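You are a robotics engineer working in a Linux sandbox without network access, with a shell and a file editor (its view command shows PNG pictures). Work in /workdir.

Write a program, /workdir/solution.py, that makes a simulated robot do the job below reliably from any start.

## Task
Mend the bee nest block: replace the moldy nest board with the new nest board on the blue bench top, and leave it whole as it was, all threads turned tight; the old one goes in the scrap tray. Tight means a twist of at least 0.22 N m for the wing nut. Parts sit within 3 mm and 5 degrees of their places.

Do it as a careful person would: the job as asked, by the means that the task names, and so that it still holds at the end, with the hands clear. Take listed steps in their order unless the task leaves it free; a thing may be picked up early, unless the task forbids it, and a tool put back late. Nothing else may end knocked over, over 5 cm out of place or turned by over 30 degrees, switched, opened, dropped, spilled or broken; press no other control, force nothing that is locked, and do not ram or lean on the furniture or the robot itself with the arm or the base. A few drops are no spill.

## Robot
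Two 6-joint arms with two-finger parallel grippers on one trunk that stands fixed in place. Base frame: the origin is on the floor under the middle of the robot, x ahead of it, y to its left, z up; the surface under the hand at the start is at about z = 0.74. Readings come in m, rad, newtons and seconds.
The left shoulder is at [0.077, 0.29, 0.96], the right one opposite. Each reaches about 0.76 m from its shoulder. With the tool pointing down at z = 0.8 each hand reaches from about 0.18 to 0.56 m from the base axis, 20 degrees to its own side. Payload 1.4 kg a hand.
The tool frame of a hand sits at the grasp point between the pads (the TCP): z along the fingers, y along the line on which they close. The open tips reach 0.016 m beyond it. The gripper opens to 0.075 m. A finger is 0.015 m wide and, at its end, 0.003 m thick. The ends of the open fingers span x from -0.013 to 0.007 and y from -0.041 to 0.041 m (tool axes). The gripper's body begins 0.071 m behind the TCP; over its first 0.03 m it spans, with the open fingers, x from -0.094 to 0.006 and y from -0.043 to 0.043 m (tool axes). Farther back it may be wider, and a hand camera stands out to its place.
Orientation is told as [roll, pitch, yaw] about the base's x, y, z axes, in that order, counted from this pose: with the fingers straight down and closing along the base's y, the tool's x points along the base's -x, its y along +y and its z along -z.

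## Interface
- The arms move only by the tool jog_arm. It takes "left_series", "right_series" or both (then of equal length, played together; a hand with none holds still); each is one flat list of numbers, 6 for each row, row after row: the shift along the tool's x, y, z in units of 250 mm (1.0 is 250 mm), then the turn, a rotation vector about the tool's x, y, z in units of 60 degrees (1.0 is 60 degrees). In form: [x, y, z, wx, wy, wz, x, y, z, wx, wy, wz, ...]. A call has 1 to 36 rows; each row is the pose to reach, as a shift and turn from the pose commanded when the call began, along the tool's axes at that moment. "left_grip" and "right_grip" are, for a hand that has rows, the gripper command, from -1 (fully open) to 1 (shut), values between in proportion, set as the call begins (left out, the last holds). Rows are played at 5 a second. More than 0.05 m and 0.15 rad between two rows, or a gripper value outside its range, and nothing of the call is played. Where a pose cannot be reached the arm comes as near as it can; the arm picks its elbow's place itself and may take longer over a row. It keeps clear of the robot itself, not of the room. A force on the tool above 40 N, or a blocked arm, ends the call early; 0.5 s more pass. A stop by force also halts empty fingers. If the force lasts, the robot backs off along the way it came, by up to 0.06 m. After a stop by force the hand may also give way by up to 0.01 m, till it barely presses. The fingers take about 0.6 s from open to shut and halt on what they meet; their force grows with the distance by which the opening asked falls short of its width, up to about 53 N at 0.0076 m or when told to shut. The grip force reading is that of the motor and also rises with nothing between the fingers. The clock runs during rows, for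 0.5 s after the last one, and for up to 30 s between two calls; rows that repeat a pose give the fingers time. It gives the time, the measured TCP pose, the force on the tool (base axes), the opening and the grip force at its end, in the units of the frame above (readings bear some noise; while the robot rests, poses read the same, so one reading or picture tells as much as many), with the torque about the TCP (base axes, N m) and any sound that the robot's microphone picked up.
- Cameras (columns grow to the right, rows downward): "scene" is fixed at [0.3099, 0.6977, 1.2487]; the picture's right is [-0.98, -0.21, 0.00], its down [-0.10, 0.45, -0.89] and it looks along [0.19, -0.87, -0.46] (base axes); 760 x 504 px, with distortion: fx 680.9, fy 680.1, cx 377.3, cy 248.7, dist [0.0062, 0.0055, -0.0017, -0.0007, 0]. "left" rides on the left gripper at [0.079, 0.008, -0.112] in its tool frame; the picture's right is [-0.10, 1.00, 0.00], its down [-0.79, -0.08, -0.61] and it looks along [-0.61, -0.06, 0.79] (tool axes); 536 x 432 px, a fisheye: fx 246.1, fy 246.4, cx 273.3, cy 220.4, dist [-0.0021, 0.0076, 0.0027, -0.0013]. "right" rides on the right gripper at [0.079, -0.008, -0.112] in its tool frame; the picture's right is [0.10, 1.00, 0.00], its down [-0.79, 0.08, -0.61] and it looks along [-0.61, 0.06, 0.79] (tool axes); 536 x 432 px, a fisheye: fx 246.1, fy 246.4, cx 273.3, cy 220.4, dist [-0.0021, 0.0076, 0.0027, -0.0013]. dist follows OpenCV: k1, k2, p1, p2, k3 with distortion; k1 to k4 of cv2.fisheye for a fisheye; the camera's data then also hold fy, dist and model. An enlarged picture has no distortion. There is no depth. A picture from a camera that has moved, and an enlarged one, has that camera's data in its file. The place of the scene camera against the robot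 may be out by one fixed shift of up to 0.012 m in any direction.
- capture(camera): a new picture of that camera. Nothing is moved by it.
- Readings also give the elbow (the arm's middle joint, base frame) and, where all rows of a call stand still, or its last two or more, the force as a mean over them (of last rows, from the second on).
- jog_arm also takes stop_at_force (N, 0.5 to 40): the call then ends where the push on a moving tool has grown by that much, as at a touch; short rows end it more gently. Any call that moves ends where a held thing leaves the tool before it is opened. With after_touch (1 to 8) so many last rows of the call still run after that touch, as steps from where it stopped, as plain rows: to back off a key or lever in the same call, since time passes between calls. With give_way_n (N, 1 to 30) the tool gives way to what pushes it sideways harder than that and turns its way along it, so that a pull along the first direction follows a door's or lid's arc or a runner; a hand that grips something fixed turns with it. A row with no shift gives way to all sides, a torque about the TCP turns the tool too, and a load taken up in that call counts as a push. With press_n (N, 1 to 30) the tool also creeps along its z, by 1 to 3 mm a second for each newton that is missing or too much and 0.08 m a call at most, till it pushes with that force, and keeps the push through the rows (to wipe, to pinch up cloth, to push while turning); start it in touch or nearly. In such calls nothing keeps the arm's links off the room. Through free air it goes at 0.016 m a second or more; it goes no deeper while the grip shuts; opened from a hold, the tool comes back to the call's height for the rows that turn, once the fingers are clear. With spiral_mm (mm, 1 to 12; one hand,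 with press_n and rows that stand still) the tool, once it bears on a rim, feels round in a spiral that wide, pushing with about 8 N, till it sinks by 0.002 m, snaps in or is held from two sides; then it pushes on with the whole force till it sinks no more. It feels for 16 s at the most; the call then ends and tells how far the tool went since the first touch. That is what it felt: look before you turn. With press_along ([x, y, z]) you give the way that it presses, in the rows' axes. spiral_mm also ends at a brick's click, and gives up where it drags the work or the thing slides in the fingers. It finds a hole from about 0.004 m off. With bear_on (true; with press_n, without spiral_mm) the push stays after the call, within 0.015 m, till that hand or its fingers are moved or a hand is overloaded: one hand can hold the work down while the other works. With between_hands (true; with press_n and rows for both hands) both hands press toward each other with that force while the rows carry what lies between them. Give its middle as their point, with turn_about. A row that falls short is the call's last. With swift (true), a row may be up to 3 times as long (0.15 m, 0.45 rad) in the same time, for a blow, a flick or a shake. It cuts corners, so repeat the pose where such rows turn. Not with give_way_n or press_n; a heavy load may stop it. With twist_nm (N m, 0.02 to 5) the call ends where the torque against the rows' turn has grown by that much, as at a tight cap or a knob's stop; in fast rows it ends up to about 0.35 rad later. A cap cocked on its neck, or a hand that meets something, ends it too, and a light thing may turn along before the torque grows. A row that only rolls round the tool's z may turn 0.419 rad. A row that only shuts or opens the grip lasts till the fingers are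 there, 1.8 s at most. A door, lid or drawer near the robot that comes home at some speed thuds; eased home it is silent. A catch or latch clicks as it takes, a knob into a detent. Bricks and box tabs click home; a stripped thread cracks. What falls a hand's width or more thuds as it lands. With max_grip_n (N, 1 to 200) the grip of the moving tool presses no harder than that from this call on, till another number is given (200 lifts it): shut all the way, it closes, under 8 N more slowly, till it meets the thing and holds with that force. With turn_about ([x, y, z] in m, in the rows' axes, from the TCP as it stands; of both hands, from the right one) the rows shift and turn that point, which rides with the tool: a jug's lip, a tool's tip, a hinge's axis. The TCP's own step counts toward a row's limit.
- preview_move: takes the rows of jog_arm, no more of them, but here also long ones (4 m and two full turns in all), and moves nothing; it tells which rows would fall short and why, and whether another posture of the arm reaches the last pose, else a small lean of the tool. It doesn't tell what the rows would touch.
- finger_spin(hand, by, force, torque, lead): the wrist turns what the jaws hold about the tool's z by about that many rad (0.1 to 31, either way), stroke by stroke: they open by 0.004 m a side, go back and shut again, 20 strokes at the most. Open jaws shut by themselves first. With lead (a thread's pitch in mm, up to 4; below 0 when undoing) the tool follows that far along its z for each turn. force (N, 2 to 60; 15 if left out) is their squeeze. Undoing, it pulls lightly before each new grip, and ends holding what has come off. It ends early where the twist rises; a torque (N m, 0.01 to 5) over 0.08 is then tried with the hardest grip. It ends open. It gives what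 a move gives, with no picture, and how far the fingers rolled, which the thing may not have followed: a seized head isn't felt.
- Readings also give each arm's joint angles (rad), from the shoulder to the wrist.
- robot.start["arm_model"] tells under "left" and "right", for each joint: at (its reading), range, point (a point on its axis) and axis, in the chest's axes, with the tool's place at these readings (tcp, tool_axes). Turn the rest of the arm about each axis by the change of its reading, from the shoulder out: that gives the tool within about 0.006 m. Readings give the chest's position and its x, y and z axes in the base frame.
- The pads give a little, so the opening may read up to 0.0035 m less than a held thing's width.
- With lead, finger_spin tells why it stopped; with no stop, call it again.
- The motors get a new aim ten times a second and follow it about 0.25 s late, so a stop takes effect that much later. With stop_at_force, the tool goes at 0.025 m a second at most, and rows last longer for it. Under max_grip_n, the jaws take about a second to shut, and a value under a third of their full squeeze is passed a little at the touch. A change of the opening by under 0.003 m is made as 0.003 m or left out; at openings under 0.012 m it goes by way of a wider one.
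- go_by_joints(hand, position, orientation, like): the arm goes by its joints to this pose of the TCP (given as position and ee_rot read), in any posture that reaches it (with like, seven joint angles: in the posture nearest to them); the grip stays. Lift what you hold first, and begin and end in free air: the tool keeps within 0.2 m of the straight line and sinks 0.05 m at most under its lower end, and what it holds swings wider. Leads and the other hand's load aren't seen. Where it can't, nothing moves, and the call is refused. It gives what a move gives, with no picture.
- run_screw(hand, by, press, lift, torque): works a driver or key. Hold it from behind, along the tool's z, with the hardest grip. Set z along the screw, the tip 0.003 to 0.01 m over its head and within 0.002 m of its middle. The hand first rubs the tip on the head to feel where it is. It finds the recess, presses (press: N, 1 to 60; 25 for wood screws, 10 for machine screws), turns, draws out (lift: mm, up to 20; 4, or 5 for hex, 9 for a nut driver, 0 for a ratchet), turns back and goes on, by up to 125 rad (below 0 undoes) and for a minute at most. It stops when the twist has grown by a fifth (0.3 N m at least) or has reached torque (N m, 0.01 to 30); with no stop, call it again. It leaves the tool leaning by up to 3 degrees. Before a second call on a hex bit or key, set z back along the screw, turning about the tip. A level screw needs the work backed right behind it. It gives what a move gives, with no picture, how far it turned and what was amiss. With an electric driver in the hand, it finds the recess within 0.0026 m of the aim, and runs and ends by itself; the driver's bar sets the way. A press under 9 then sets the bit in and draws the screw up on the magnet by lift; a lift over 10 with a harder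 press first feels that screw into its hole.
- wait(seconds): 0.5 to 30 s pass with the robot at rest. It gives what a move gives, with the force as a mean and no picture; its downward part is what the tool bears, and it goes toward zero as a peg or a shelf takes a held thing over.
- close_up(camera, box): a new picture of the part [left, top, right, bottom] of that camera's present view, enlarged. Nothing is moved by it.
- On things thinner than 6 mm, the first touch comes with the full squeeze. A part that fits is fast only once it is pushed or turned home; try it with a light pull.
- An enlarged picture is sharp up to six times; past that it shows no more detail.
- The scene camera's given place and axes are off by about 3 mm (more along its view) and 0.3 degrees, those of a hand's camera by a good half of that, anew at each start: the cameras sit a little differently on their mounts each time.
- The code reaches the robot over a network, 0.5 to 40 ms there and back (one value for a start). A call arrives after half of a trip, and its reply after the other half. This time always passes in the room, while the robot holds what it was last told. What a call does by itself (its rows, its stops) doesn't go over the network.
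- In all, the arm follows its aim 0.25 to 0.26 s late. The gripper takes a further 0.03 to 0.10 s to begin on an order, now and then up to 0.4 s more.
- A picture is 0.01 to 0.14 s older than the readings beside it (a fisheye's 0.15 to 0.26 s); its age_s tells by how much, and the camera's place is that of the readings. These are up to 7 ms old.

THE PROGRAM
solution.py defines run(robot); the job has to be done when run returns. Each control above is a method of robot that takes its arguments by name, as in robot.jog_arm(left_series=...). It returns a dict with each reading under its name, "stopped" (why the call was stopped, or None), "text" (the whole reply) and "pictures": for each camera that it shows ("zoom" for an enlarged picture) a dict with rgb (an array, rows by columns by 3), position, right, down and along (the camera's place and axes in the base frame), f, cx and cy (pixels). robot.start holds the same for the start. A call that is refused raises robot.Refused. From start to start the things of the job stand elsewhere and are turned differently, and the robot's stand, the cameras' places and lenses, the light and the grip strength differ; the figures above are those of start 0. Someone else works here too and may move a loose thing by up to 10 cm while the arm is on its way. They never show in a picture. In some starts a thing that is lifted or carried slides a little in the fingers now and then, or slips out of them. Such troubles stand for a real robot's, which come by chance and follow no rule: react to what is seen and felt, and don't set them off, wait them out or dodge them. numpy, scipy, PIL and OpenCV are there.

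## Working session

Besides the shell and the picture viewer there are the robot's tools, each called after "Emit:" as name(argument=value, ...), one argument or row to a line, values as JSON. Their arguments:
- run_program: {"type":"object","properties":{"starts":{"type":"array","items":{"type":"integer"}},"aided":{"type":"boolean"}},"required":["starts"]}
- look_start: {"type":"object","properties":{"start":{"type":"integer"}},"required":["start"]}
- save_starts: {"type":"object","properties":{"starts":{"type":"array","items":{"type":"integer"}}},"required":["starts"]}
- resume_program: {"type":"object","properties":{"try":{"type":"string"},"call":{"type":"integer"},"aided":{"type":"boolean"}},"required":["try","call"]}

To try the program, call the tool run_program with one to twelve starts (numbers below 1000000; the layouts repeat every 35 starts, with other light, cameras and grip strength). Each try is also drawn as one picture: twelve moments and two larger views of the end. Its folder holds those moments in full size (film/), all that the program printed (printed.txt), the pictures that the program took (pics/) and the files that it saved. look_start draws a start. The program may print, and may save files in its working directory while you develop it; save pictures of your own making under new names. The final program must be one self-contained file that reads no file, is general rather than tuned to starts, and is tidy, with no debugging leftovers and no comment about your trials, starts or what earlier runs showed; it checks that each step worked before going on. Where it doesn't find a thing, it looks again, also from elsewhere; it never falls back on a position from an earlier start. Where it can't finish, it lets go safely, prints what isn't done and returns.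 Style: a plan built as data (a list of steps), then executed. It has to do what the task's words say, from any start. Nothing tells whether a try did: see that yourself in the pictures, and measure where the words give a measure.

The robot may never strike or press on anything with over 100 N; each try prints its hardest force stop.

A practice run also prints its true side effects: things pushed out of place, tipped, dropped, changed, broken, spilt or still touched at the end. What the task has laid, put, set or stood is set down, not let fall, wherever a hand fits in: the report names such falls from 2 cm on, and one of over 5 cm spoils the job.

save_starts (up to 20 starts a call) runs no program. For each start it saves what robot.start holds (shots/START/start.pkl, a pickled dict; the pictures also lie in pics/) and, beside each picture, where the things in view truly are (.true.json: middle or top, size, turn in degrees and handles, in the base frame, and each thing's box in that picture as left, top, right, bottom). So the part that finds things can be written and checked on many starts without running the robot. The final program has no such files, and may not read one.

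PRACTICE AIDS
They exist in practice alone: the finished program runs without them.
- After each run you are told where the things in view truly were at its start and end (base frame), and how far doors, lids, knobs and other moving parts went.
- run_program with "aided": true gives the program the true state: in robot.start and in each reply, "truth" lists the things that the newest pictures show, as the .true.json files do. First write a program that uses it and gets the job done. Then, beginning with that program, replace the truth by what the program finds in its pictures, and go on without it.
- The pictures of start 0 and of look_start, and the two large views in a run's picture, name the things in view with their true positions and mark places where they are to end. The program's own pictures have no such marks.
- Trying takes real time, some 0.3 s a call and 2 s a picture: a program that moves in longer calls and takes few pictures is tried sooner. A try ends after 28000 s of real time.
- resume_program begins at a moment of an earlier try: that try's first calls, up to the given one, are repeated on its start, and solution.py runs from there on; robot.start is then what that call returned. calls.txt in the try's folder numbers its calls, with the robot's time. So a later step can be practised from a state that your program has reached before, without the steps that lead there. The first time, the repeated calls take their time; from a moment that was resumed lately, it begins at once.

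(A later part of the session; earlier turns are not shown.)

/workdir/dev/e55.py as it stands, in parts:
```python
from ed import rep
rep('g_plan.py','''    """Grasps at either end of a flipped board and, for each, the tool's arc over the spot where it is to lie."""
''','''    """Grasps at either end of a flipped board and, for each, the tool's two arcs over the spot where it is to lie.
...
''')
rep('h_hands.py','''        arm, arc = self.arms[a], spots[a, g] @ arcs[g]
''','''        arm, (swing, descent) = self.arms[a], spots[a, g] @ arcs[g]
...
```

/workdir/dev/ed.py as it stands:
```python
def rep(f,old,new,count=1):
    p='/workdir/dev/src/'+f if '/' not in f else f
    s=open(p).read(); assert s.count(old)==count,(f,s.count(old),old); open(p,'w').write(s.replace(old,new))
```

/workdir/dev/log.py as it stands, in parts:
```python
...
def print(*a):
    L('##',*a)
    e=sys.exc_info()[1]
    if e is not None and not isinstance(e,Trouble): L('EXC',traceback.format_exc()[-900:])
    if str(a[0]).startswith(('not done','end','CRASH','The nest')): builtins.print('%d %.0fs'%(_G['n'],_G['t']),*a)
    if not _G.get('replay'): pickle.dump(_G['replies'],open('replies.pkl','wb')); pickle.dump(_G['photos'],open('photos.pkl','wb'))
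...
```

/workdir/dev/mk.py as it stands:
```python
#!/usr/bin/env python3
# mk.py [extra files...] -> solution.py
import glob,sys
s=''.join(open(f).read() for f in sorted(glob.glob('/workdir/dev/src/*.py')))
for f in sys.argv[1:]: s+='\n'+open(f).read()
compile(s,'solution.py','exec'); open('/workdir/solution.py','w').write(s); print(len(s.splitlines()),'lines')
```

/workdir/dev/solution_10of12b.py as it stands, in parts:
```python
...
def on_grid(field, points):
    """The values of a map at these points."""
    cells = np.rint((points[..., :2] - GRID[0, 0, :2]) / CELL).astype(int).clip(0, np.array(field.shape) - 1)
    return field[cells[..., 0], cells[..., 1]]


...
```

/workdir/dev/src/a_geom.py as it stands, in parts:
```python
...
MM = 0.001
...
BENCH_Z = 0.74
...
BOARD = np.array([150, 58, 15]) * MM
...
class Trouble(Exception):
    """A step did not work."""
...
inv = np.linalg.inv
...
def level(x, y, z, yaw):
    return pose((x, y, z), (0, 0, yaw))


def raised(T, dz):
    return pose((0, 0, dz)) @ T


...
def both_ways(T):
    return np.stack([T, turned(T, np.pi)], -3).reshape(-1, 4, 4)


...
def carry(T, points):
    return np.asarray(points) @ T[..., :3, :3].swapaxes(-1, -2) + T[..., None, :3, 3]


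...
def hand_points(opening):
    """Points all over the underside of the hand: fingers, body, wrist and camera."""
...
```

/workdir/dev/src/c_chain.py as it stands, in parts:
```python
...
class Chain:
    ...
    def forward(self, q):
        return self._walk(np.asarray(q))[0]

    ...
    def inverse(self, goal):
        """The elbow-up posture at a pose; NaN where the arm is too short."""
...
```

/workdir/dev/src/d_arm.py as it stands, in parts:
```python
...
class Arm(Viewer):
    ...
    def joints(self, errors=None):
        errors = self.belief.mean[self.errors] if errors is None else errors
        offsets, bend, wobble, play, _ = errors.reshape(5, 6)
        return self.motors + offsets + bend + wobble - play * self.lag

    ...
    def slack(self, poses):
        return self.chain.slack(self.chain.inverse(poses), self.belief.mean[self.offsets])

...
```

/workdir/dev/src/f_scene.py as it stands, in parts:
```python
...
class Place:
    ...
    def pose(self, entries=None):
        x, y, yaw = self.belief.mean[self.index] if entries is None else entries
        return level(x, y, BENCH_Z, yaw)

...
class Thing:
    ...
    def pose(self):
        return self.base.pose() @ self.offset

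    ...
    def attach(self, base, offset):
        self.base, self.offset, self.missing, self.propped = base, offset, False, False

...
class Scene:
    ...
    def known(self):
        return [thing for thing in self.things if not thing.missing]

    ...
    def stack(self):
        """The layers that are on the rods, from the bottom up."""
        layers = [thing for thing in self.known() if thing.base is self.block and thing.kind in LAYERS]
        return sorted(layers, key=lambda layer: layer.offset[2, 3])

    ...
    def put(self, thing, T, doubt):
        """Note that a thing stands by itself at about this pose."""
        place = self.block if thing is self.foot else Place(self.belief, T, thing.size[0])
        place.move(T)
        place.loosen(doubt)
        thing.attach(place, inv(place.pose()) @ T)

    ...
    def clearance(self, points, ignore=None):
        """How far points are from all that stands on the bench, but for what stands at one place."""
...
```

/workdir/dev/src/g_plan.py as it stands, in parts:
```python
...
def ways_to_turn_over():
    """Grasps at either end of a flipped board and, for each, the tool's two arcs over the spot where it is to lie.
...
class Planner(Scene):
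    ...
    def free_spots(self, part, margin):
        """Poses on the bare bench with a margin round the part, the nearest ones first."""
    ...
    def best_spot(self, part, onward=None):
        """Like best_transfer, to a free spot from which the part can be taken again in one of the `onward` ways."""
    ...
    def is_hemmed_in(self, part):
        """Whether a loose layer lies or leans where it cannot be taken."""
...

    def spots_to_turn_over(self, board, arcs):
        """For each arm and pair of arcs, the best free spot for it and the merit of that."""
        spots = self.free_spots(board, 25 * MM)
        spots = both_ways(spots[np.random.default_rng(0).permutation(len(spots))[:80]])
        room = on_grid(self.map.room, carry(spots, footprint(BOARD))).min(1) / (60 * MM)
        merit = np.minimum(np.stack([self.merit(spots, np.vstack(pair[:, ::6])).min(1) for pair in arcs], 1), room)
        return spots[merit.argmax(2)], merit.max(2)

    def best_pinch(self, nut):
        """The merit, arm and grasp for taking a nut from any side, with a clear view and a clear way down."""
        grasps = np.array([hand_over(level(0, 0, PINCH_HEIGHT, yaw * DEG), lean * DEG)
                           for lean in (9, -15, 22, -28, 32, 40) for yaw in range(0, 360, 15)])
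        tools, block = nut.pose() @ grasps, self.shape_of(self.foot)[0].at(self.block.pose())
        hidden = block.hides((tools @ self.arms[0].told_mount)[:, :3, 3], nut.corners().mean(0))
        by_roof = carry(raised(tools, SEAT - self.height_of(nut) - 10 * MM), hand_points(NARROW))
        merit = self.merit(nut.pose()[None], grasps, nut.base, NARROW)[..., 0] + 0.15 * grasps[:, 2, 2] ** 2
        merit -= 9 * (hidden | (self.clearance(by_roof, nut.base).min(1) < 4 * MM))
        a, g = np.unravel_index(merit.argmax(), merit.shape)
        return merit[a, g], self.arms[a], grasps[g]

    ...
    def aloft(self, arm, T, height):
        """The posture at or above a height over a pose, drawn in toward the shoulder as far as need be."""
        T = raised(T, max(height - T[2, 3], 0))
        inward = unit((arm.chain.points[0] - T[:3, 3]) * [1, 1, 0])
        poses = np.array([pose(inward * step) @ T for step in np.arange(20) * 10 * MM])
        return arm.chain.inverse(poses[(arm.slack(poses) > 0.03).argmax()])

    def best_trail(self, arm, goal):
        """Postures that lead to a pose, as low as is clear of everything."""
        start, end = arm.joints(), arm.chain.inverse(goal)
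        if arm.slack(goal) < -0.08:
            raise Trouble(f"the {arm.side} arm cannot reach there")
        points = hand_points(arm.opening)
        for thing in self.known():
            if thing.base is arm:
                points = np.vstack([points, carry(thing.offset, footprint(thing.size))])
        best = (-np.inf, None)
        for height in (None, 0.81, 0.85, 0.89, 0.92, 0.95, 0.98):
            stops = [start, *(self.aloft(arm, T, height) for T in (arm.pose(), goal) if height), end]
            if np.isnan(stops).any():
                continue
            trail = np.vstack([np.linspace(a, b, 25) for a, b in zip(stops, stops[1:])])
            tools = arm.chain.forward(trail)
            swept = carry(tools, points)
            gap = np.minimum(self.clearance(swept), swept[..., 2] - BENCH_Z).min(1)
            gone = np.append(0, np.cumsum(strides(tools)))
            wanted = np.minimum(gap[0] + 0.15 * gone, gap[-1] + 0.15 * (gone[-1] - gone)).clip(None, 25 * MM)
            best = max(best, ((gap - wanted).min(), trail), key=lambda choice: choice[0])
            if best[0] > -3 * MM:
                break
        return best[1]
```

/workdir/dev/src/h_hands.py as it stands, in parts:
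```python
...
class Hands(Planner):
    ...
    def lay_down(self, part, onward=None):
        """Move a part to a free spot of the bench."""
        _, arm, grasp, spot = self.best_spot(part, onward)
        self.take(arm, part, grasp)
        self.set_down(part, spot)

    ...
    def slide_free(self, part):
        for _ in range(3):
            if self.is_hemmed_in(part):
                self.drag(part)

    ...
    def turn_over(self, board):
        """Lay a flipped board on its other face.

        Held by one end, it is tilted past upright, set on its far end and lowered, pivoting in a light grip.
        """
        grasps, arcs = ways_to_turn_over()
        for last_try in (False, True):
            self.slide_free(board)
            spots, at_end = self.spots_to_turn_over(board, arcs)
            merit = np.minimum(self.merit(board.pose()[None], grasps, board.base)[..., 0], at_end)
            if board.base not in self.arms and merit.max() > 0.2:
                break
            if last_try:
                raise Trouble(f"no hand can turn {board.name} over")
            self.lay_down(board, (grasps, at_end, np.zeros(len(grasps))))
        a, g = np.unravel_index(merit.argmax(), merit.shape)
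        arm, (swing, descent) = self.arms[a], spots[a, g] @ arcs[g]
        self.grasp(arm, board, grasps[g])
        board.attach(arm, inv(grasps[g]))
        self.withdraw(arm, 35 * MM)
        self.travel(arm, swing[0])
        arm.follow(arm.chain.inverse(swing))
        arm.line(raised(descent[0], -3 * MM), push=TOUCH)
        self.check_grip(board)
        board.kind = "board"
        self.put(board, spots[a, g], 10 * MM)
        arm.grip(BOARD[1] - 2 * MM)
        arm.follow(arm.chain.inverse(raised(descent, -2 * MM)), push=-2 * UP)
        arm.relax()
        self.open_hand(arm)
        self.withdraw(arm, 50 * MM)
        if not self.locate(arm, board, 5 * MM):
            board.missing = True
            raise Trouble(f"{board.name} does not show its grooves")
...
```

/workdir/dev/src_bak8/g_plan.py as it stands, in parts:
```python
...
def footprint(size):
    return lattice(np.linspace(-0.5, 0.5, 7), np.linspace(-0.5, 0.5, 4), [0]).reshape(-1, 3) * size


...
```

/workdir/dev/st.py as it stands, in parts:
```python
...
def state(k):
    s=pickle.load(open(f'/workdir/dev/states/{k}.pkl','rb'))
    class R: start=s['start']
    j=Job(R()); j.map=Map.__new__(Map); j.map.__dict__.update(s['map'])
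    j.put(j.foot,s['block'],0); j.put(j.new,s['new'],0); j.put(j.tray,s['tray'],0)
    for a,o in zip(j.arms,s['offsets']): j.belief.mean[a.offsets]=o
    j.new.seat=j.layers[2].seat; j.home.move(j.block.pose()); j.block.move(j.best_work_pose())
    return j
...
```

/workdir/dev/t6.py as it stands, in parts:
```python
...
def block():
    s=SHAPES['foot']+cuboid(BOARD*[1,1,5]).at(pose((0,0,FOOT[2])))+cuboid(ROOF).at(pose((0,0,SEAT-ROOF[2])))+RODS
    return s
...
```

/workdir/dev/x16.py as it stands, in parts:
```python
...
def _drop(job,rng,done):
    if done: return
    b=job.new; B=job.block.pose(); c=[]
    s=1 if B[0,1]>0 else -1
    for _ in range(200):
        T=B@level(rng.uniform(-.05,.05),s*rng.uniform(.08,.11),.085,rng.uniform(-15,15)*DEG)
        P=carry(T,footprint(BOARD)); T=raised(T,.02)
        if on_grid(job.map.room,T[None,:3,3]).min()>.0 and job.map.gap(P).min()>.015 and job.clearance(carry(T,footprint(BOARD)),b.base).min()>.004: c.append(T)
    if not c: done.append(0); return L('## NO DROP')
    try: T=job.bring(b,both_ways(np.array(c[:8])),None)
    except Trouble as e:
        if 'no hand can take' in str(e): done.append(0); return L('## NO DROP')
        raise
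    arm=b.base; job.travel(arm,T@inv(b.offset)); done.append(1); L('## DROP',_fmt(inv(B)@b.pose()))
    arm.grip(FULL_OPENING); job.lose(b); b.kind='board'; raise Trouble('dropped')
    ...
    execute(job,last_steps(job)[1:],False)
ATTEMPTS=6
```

```bash
cd /workdir/dev; cp src_bak14a/g_plan.py src_bak14a/h_hands.py src/; cat > e56.py <<'EOF'
from ed import rep
rep('g_plan.py','''    def spots_to_turn_over(self, board, arcs):
        """For each arm and arc, the best free spot for it and the merit of that."""
        spots = self.free_spots(board, 25 * MM)
        spots = both_ways(spots[np.random.default_rng(0).permutation(len(spots))[:80]])
        room = on_grid(self.map.room, carry(spots, footprint(BOARD))).min(1) / (60 * MM)
        merit = np.minimum(np.stack([self.merit(spots, arc[::6]).min(1) for arc in arcs], 1), room)
        return spots[merit.argmax(2)], merit.max(2)
''','''    def spots_to_turn_over(self, board, arcs):
        """Some free spots, and the merit of each for each arm and arc."""
        spots = self.free_spots(board, 25 * MM)
        spots = both_ways(spots[np.random.default_rng(0).permutation(len(spots))[:120]])
        room = on_grid(self.map.room, carry(spots, footprint(BOARD))).min(1) / (60 * MM)
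        return spots, np.minimum(np.stack([self.merit(spots, arc[::6]).min(1) for arc in arcs], 1), room)

    def best_turn_over(self, board, grasps, arcs, spots, at_spots):
        """The arm, grasp, arc and spot for turning a standing board over, with a clear way for it; else None."""
        merit = np.minimum(self.merit(board.pose()[None], grasps, board.base), at_spots)
        ranked = np.transpose(np.unravel_index(np.argsort(-merit, axis=None), merit.shape))
        for a, g, s in ranked[:min((merit > 0.2).sum(), 40)]:
            arm, arc = self.arms[a], spots[s] @ arcs[g]
            start = arm.chain.inverse(raised(board.pose() @ grasps[g], 35 * MM))
            points = np.vstack([hand_points(BOARD[1]), carry(inv(grasps[g]), footprint(BOARD))])
            if self.clearest_trail(arm, start, raised(arc[0], 25 * MM), points, board.base)[0] > -8 * MM:
                return arm, grasps[g], arc, spots[s]
        return None
''')
rep('g_plan.py','''    def best_trail(self, arm, goal):
        """Postures that lead to a pose, as low as is clear of everything."""
        start, end = arm.joints(), arm.chain.inverse(goal)
        if arm.slack(goal) < -0.08:
            raise Trouble(f"the {arm.side} arm cannot reach there")
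        points = hand_points(arm.opening)
        for thing in self.known():
            if thing.base is arm:
                points = np.vstack([points, carry(thing.offset, footprint(thing.size))])
        best = (-np.inf, None)
        for height in (None, 0.81, 0.85, 0.89, 0.92, 0.95, 0.98):
            stops = [start, *(self.aloft(arm, T, height) for T in (arm.pose(), goal) if height), end]
''','''    def best_trail(self, arm, goal):
        """Postures that lead the hand, and what it holds, to a pose."""
        if arm.slack(goal) < -0.08:
            raise Trouble(f"the {arm.side} arm cannot reach there")
        points = hand_points(arm.opening)
        for thing in self.known():
            if thing.base is arm:
                points = np.vstack([points, carry(thing.offset, footprint(thing.size))])
        return self.clearest_trail(arm, arm.joints(), goal, points)[1]

    def clearest_trail(self, arm, start, goal, points, ignore=None):
        """The lowest trail that keeps points of the tool clear of everything: its room to spare, and its postures."""
        best, end = (-np.inf, None), arm.chain.inverse(goal)
        for height in (None, 0.81, 0.85, 0.89, 0.92, 0.95, 0.98):
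            stops = [start, *(self.aloft(arm, T, height) for T in (arm.chain.forward(start), goal) if height), end]
''')
rep('g_plan.py','''            gap = np.minimum(self.clearance(swept), swept[..., 2] - BENCH_Z).min(1)''','''            gap = np.minimum(self.clearance(swept, ignore), swept[..., 2] - BENCH_Z).min(1)''')
rep('g_plan.py','''            if best[0] > -3 * MM:
                break
        return best[1]
''','''            if best[0] > -3 * MM:
                break
        return best
''')
rep('h_hands.py','''        for last_try in (False, True):
            self.slide_free(board)
            spots, at_end = self.spots_to_turn_over(board, arcs)
            merit = np.minimum(self.merit(board.pose()[None], grasps, board.base)[..., 0], at_end)
            if board.base not in self.arms and merit.max() > 0.2:
                break
            if last_try:
                raise Trouble(f"no hand can turn {board.name} over")
            self.lay_down(board, (grasps, at_end, np.zeros(len(grasps))))
        a, g = np.unravel_index(merit.argmax(), merit.shape)
        arm, arc = self.arms[a], spots[a, g] @ arcs[g]
        self.grasp(arm, board, grasps[g])
        board.attach(arm, inv(grasps[g]))
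''','''        for last_try in (False, True):
            self.slide_free(board)
            spots, at_spots = self.spots_to_turn_over(board, arcs)
            plan = board.base not in self.arms and self.best_turn_over(board, grasps, arcs, spots, at_spots)
            if plan:
                break
            if last_try:
                self.failed_spots.append(board.pose())
                raise Trouble(f"no hand can turn {board.name} over where it lies")
            self.lay_down(board, (grasps, at_spots.max(2), np.zeros(len(grasps))))
        arm, grasp, arc, spot = plan
        self.grasp(arm, board, grasp)
        board.attach(arm, inv(grasp))
''')
rep('h_hands.py','''self.put(board, spots[a, g], 10 * MM)''','''self.put(board, spot, 10 * MM)''')
EOF
python3 e56.py; python3 mk.py; awk 'length>120' src/*.py
cat > q8.py <<'EOF'
from st import *
from multiprocessing import Pool
np.set_printoptions(precision=2,suppress=True,linewidth=200)
G,A=ways_to_turn_over()
def one(k):
    out=[]
    for case in range(3):
        try: j=state(k)
        except Exception: return ''
        b=j.new; b.kind='flipped'; t=time.time(); B=j.block.pose()
        if case: j.put(b,B@level(0,(-1)**case*.115,0,.1),0)
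        if j.is_hemmed_in(b) or on_grid(j.map.room,b.pose()[None,:3,3])[0]<.02: out.append('hem'); continue
        r=None
        for n in range(4):
            spots,at=j.spots_to_turn_over(b,A); r=j.best_turn_over(b,G,A,spots,at)
            if r: break
            if n: j.failed_spots.append(b.pose())
            try: s=j.best_spot(b,(G,at.max(2),np.zeros(8)))
            except Trouble as e: n='X'; break
            j.put(b,s[3],0)
        out.append('%s moves=%s n=%d %.0fs'%(bool(r),n,(at>.2).sum(),time.time()-t))
    return '%d %s'%(k,out)
with Pool(4) as p: print('\n'.join(filter(None,p.map(one,[16,22,3,7,27,8,0,5,19,12],1))))
EOF
nproc; timeout 200 python3 q8.py
```

```text
2335 lines
2
16 ['True moves=0 n=76 4s', 'hem', 'True moves=0 n=58 4s']
22 ['True moves=0 n=40 4s', 'hem', 'True moves=0 n=70 4s']
3 ['True moves=0 n=82 4s', 'True moves=2 n=84 23s', 'True moves=0 n=64 5s']
7 ['True moves=0 n=100 4s', 'True moves=1 n=70 19s', 'True moves=0 n=110 5s']
27 ['True moves=0 n=78 5s', 'True moves=2 n=110 32s', 'True moves=0 n=74 4s']
8 ['True moves=1 n=30 15s', 'True moves=1 n=44 20s', 'True moves=0 n=46 4s']
0 ['True moves=1 n=92 11s', 'True moves=1 n=134 15s', 'True moves=0 n=130 2s']
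5 ['True moves=0 n=108 5s', 'hem', 'True moves=0 n=82 4s']
12 ['True moves=0 n=108 6s', 'hem', 'True moves=0 n=122 4s']
```

```bash
cd /workdir/dev; sed -i "s/if 'no hand can take' in str(e)/if 'no hand can take' in str(e) or 'no free spot' in str(e)/; s/^ATTEMPTS=6/ATTEMPTS=7/" x16.py; python3 mk.py log.py x16.py
```

```text
2455 lines
```

Emit:
run_program(
  starts=[264,27,7],
  aided=true,
)

```text
start 264: the program ran to its end; ended at 187 s after 119 calls; force stops 0; side effects: none; picture: runs/056_start264/film.png
truly, at the start (base frame, m): nest board middle [0.405, -0.015, 0.769], turned -30.0 degrees; nest board middle [0.405, -0.015, 0.784], turned -30.0 degrees; nest board middle [0.39, 0.189, 0.747], turned 30.0 degrees; nest board middle [0.405, -0.015, 0.814], turned -30.0 degrees; nest board middle [0.405, -0.015, 0.829], turned -30.0 degrees; roof board middle [0.405, -0.015, 0.845], turned -30.0 degrees; wing nut middle [0.376, -0.065, 0.862], turned -30.0 degrees; wing nut middle [0.434, 0.035, 0.862], turned -30.0 degrees; moldy nest board middle [0.405, -0.015, 0.799], turned -30.0 degrees; scrap tray top [0.525, -0.27, 0.744], turned -79.0 degrees; nest block foot middle [0.405, -0.015, 0.804], turned -30.0 degrees; scrap tray middle [0.525, -0.27, 0.751], turned -79.0 degrees; escape cone middle [0.27, -0.45, 0.766], turned -90.0 degrees; leaflet middle [0.699, 0.069, 0.873], turned -90.0 degrees; short batten middle [0.457, -0.477, 0.749], turned 0.0 degrees; escape cone middle [0.27, -0.52, 0.766], turned -90.0 degrees
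truly, at the end (base frame, m): nest board middle [0.405, -0.015, 0.769], turned -30.0 degrees; nest board middle [0.405, -0.015, 0.784], turned -30.0 degrees; nest board middle [0.284, -0.327, 0.747], turned 9.0 degrees; nest board middle [0.405, -0.015, 0.814], turned -30.0 degrees; nest board middle [0.405, -0.015, 0.829], turned -30.0 degrees; roof board middle [0.405, -0.015, 0.845], turned -30.0 degrees; wing nut middle [0.376, -0.065, 0.862], turned -30.0 degrees; wing nut middle [0.434, 0.035, 0.862], turned -30.0 degrees; moldy nest board middle [0.405, -0.015, 0.799], turned -30.0 degrees; scrap tray top [0.525, -0.27, 0.744], turned -79.0 degrees; escape cone middle [0.27, -0.45, 0.766], turned -90.0 degrees; escape cone middle [0.27, -0.52, 0.766], turned -90.0 degrees; mini hive roof middle [0.32, 0.6, 0.755], turned -90.0 degrees; short batten middle [0.457, -0.477, 0.749], turned 0.0 degrees; frame feeder middle [0.5, 0.482, 0.795], turned -90.0 degrees; mini frame middle [0.5, 0.527, 0.795], turned -90.0 degrees
119 187s end real 156 s

start 27: the program ran to its end; ended at 224 s after 135 calls; force stops 0; side effects: none; picture: runs/056_start27/film.png
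truly, at the start (base frame, m): nest board middle [0.405, -0.065, 0.769], turned -30.0 degrees; nest board middle [0.405, -0.065, 0.784], turned -30.0 degrees; nest board middle [0.525, 0.129, 0.747], turned 83.0 degrees; nest board middle [0.405, -0.065, 0.814], turned -30.0 degrees; nest board middle [0.405, -0.065, 0.829], turned -30.0 degrees; roof board middle [0.405, -0.065, 0.845], turned -30.0 degrees; wing nut middle [0.376, -0.115, 0.862], turned -30.0 degrees; wing nut middle [0.434, -0.015, 0.862], turned -30.0 degrees; moldy nest board middle [0.405, -0.065, 0.799], turned -30.0 degrees; scrap tray top [0.493, -0.326, 0.744], turned -88.0 degrees; nest block foot middle [0.405, -0.065, 0.804], turned -30.0 degrees; scrap tray middle [0.493, -0.326, 0.751], turned -88.0 degrees; escape cone middle [0.27, -0.5, 0.766], turned -90.0 degrees
truly, at the end (base frame, m): nest board middle [0.405, -0.065, 0.769], turned -30.0 degrees; nest board middle [0.405, -0.065, 0.784], turned -30.0 degrees; nest board middle [0.528, -0.15, 0.747], turned 130.0 degrees; nest board middle [0.405, -0.065, 0.814], turned -30.0 degrees; nest board middle [0.405, -0.065, 0.829], turned -30.0 degrees; roof board middle [0.405, -0.065, 0.845], turned -30.0 degrees; wing nut middle [0.376, -0.115, 0.862], turned -30.0 degrees; wing nut middle [0.434, -0.015, 0.862], turned -30.0 degrees; moldy nest board middle [0.405, -0.065, 0.799], turned -30.0 degrees; scrap tray top [0.493, -0.326, 0.744], turned -88.0 degrees; escape cone middle [0.27, -0.5, 0.766], turned -90.0 degrees; escape cone middle [0.27, -0.57, 0.766], turned -90.0 degrees; mini hive roof middle [0.32, 0.55, 0.755], turned -90.0 degrees; mini frame middle [0.5, 0.477, 0.795], turned -90.0 degrees; frame feeder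 middle [0.5, 0.432, 0.795], turned -90.0 degrees; short batten middle [0.457, -0.527, 0.749], turned 0.0 degrees
135 224s end real 197 s

start 7: the program ran to its end; ended at 228 s after 165 calls; force stops 0; side effects: none; picture: runs/056_start7/film.png
truly, at the start (base frame, m): nest board middle [0.405, -0.015, 0.769], turned -30.0 degrees; nest board middle [0.405, -0.015, 0.784], turned -30.0 degrees; nest board middle [0.419, 0.199, 0.747], turned 138.0 degrees; nest board middle [0.405, -0.015, 0.814], turned -30.0 degrees; nest board middle [0.405, -0.015, 0.829], turned -30.0 degrees; roof board middle [0.405, -0.015, 0.845], turned -30.0 degrees; wing nut middle [0.376, -0.065, 0.862], turned -30.0 degrees; wing nut middle [0.434, 0.035, 0.862], turned -30.0 degrees; moldy nest board middle [0.405, -0.015, 0.799], turned -30.0 degrees; scrap tray top [0.355, -0.292, 0.744], turned -77.0 degrees; scrap tray middle [0.355, -0.292, 0.751], turned -77.0 degrees; nest block foot middle [0.405, -0.015, 0.804], turned -30.0 degrees; escape cone middle [0.27, -0.45, 0.766], turned -90.0 degrees; short batten middle [0.457, -0.477, 0.749], turned 0.0 degrees; escape cone middle [0.27, -0.52, 0.766], turned -90.0 degrees; leaflet middle [0.667, 0.062, 0.873], turned -99.0 degrees
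truly, at the end (base frame, m): nest board middle [0.405, -0.015, 0.769], turned -30.0 degrees; nest board middle [0.405, -0.015, 0.784], turned -30.0 degrees; nest board middle [0.552, -0.255, 0.747], turned 74.0 degrees; nest board middle [0.405, -0.015, 0.814], turned -30.0 degrees; nest board middle [0.405, -0.015, 0.829], turned -30.0 degrees; roof board middle [0.405, -0.015, 0.845], turned -30.0 degrees; wing nut middle [0.376, -0.065, 0.862], turned -30.0 degrees; wing nut middle [0.434, 0.035, 0.862], turned -30.0 degrees; moldy nest board middle [0.405, -0.015, 0.799], turned -30.0 degrees; scrap tray top [0.355, -0.292, 0.744], turned -77.0 degrees; escape cone middle [0.27, -0.45, 0.766], turned -90.0 degrees; escape cone middle [0.27, -0.52, 0.766], turned -90.0 degrees; scrap tray middle [0.355, -0.292, 0.751], turned -77.0 degrees; mini hive roof middle [0.32, 0.6, 0.755], turned -90.0 degrees; frame feeder middle [0.5, 0.482, 0.795], turned -90.0 degrees; short batten middle [0.457, -0.477, 0.749], turned 0.0 degrees
165 228s end real 204 s
```

```bash
cd /workdir/runs; for s in 264 27 7; do echo == $s; sed -n '/done: near/,$p' 056_start$s/log.txt | grep "##\|STOP\|EXC\|SOUND\|spot? the new\|REFUSED\|REJECT" | tail -26| cut -c1-150; grep learn 056_start$s/log.txt | tail -1; done
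```

```text
== 264
  28   32.3 ## done: near
  45   68.2 ## trying to flip: the new nest board does not show its grooves
  54   73.7  spot? the new nest board left True (537.9 187.5 740.0 | -79.8 t0.0) TRUE d[-8.9 -5.5  2.5] yaw -0 tilt 178
  54   73.7 ## done: flip
  87  132.8 ## DROP (-40.0 -110.4 109.7 | -9.0 t0.7)
  88  134.1 SOUND heard: thud
  88  134.1 ## trying to drop: dropped
  97  138.3  spot? the new nest board right True (491.0 -99.1 740.0 | 55.2 t0.0) TRUE d[-12.   -4.9  -0.5] yaw -0 tilt 180
  97  138.3 ## done: drop
  97  138.3 ## KIND flipped flipped
 115  177.7 ## done: back
 115  177.7 ## done: aside
 119  186.8 ## done: take the hands away
 119  186.8 ## end real 156 s
 115  177.7    learn (298.4 -325.2 740.0 | -79.9 t0.0) TRUE d[-14.4  -1.8  -0.5] yaw -1 tilt 0 
== 27
  27   27.9 ## done: near
  44   67.3 ## trying to flip: the new nest board does not show its grooves
  53   72.8  spot? the new nest board left True (360.1 134.8 740.0 | -99.9 t0.0) TRUE d[-2.1  2.2 -0.5] yaw 1 tilt 180
  53   72.8 ## done: flip
  68  103.8 ## DROP (-19.5 -86.7 105.1 | -166.0 t0.1)
  69  105.1 ## trying to drop: dropped
  78  109.3  spot? the new nest board right True (487.5 -132.7 740.0 | -128.1 t0.0) TRUE d[ 0.5  3.7 -0.5] yaw 0 tilt 180
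  78  109.3 ## done: drop
  78  109.3 ## KIND flipped flipped
 110  169.3 ## trying to back: no hand can turn the new nest board over where it lies
 113  178.4 ## KIND flipped flipped
 131  214.8 ## done: back
 131  214.8 ## done: aside
 135  223.8 ## done: take the hands away
 135  223.8 ## end real 197 s
 131  214.8    learn (527.2 -152.9 740.0 | 40.2 t0.0) TRUE d[ 0.8  2.9 -0.5] yaw -0 tilt 0 
== 7
  28   32.0 ## done: near
  44   67.3 ## trying to flip: the new nest board does not show its grooves
  53   72.8  spot? the new nest board left True (346.5 187.3 740.0 | -60.1 t0.0) TRUE d[ 1.5 -2.3 -0.5] yaw -1 tilt 180
  53   72.8 ## done: flip
  63   91.0 STOP stopped in row 12 (left hand): the held thing left the tool; the commanded pose is now the measured one
  63   91.0 ## trying to drop: the left arm stopped short: stopped in row 12 (left hand): the held thing left the tool; the commanded pose is now the 
  74   98.6  spot? the new nest board left True (318.8 166.2 738.9 | -10.1 t4.1) TRUE d[ 2.4 -1.7  0.7] yaw -1 tilt 180
  88  129.2 ## DROP (-39.4 -96.9 103.2 | -166.7 t0.3)
  89  130.5 SOUND heard: thud
  89  130.5 ## trying to drop: dropped
  98  134.9  spot? the new nest board right True (474.2 -98.1 740.0 | -105.7 t0.0) TRUE d[-1.2 -3.9 -0.5] yaw -1 tilt 180
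  98  134.9 ## done: drop
  98  134.9 ## KIND flipped flipped
 148  209.6 STOP stopped in row 33 (right hand): the held thing left the tool; the commanded pose is now the measured one
 148  209.6 ## trying to back: the right arm stopped short: stopped in row 33 (right hand): the held thing left the tool; the commanded pose is now th
 154  215.2  spot? the new nest board right False  
 162  219.8  spot? the new nest board right True (556.8 -251.4 740.0 | 164.5 t0.0) TRUE d[-4.8 -3.6 -0.5] yaw -1 tilt 0
 162  219.8 ## KIND board board
 162  219.8 ## done: back
 162  219.8 ## done: aside
 165  228.2 ## done: take the hands away
 165  228.2 ## end real 204 s
 162  219.8    learn (556.8 -251.4 740.0 | 164.5 t0.0) TRUE d[-4.8 -3.6 -0.5] yaw -1 tilt 0 
```

```bash
cd /workdir/dev; cp -r src src_bak14; python3 mk.py; cp ../solution.py solution_v14.py; awk 'length>120' ../solution.py | wc -l; python3 -m pyflakes ../solution.py 2>&1 | head; grep -n "open(\|pickle\|truth\|start [0-9]" ../solution.py; sed -n 1,30p ../solution.py
```

```text
2335 lines
0
python3.13: No module named pyflakes
"""Mend the bee nest block: swap its moldy board for the new one and bolt it up again."""
import itertools

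import cv2
import numpy as np
from scipy import linalg, ndimage
from scipy.spatial import ConvexHull
from scipy.spatial.transform import Rotation

MM = 0.001
DEG = np.pi / 180

BENCH_Z = 0.74
ROBOT_STAND = np.array([0.33, 2.0, 0.86])
FOOT = np.array([190, 100, 22]) * MM
BOARD = np.array([150, 58, 15]) * MM
ROOF = np.array([160, 58, 16]) * MM
TRAY = np.array([215, 125, 22]) * MM
NUT = np.array([34, 13, 19]) * MM
SIZES = {"foot": FOOT, "board": BOARD, "flipped": BOARD, "roof": ROOF, "tray": TRAY, "nut": NUT,
         "toppled": NUT[[2, 0, 1]]}
TRAY_FLOOR = 4 * MM
BOARD_COUNT = 5
RIBS = np.array([[-29, -25.5], [-17.75, -14.25], [-6.5, 6.5], [14.25, 17.75], [25.5, 29]]) * MM
GROOVE_FLOOR = 7 * MM
ROD_X = 58 * MM
ROD_TOP = 129 * MM
HOLE_RADIUS = 3.3 * MM
SEAT = FOOT[2] + BOARD_COUNT * BOARD[2] + ROOF[2]
HUB_RADIUS = 6.5 * MM
```

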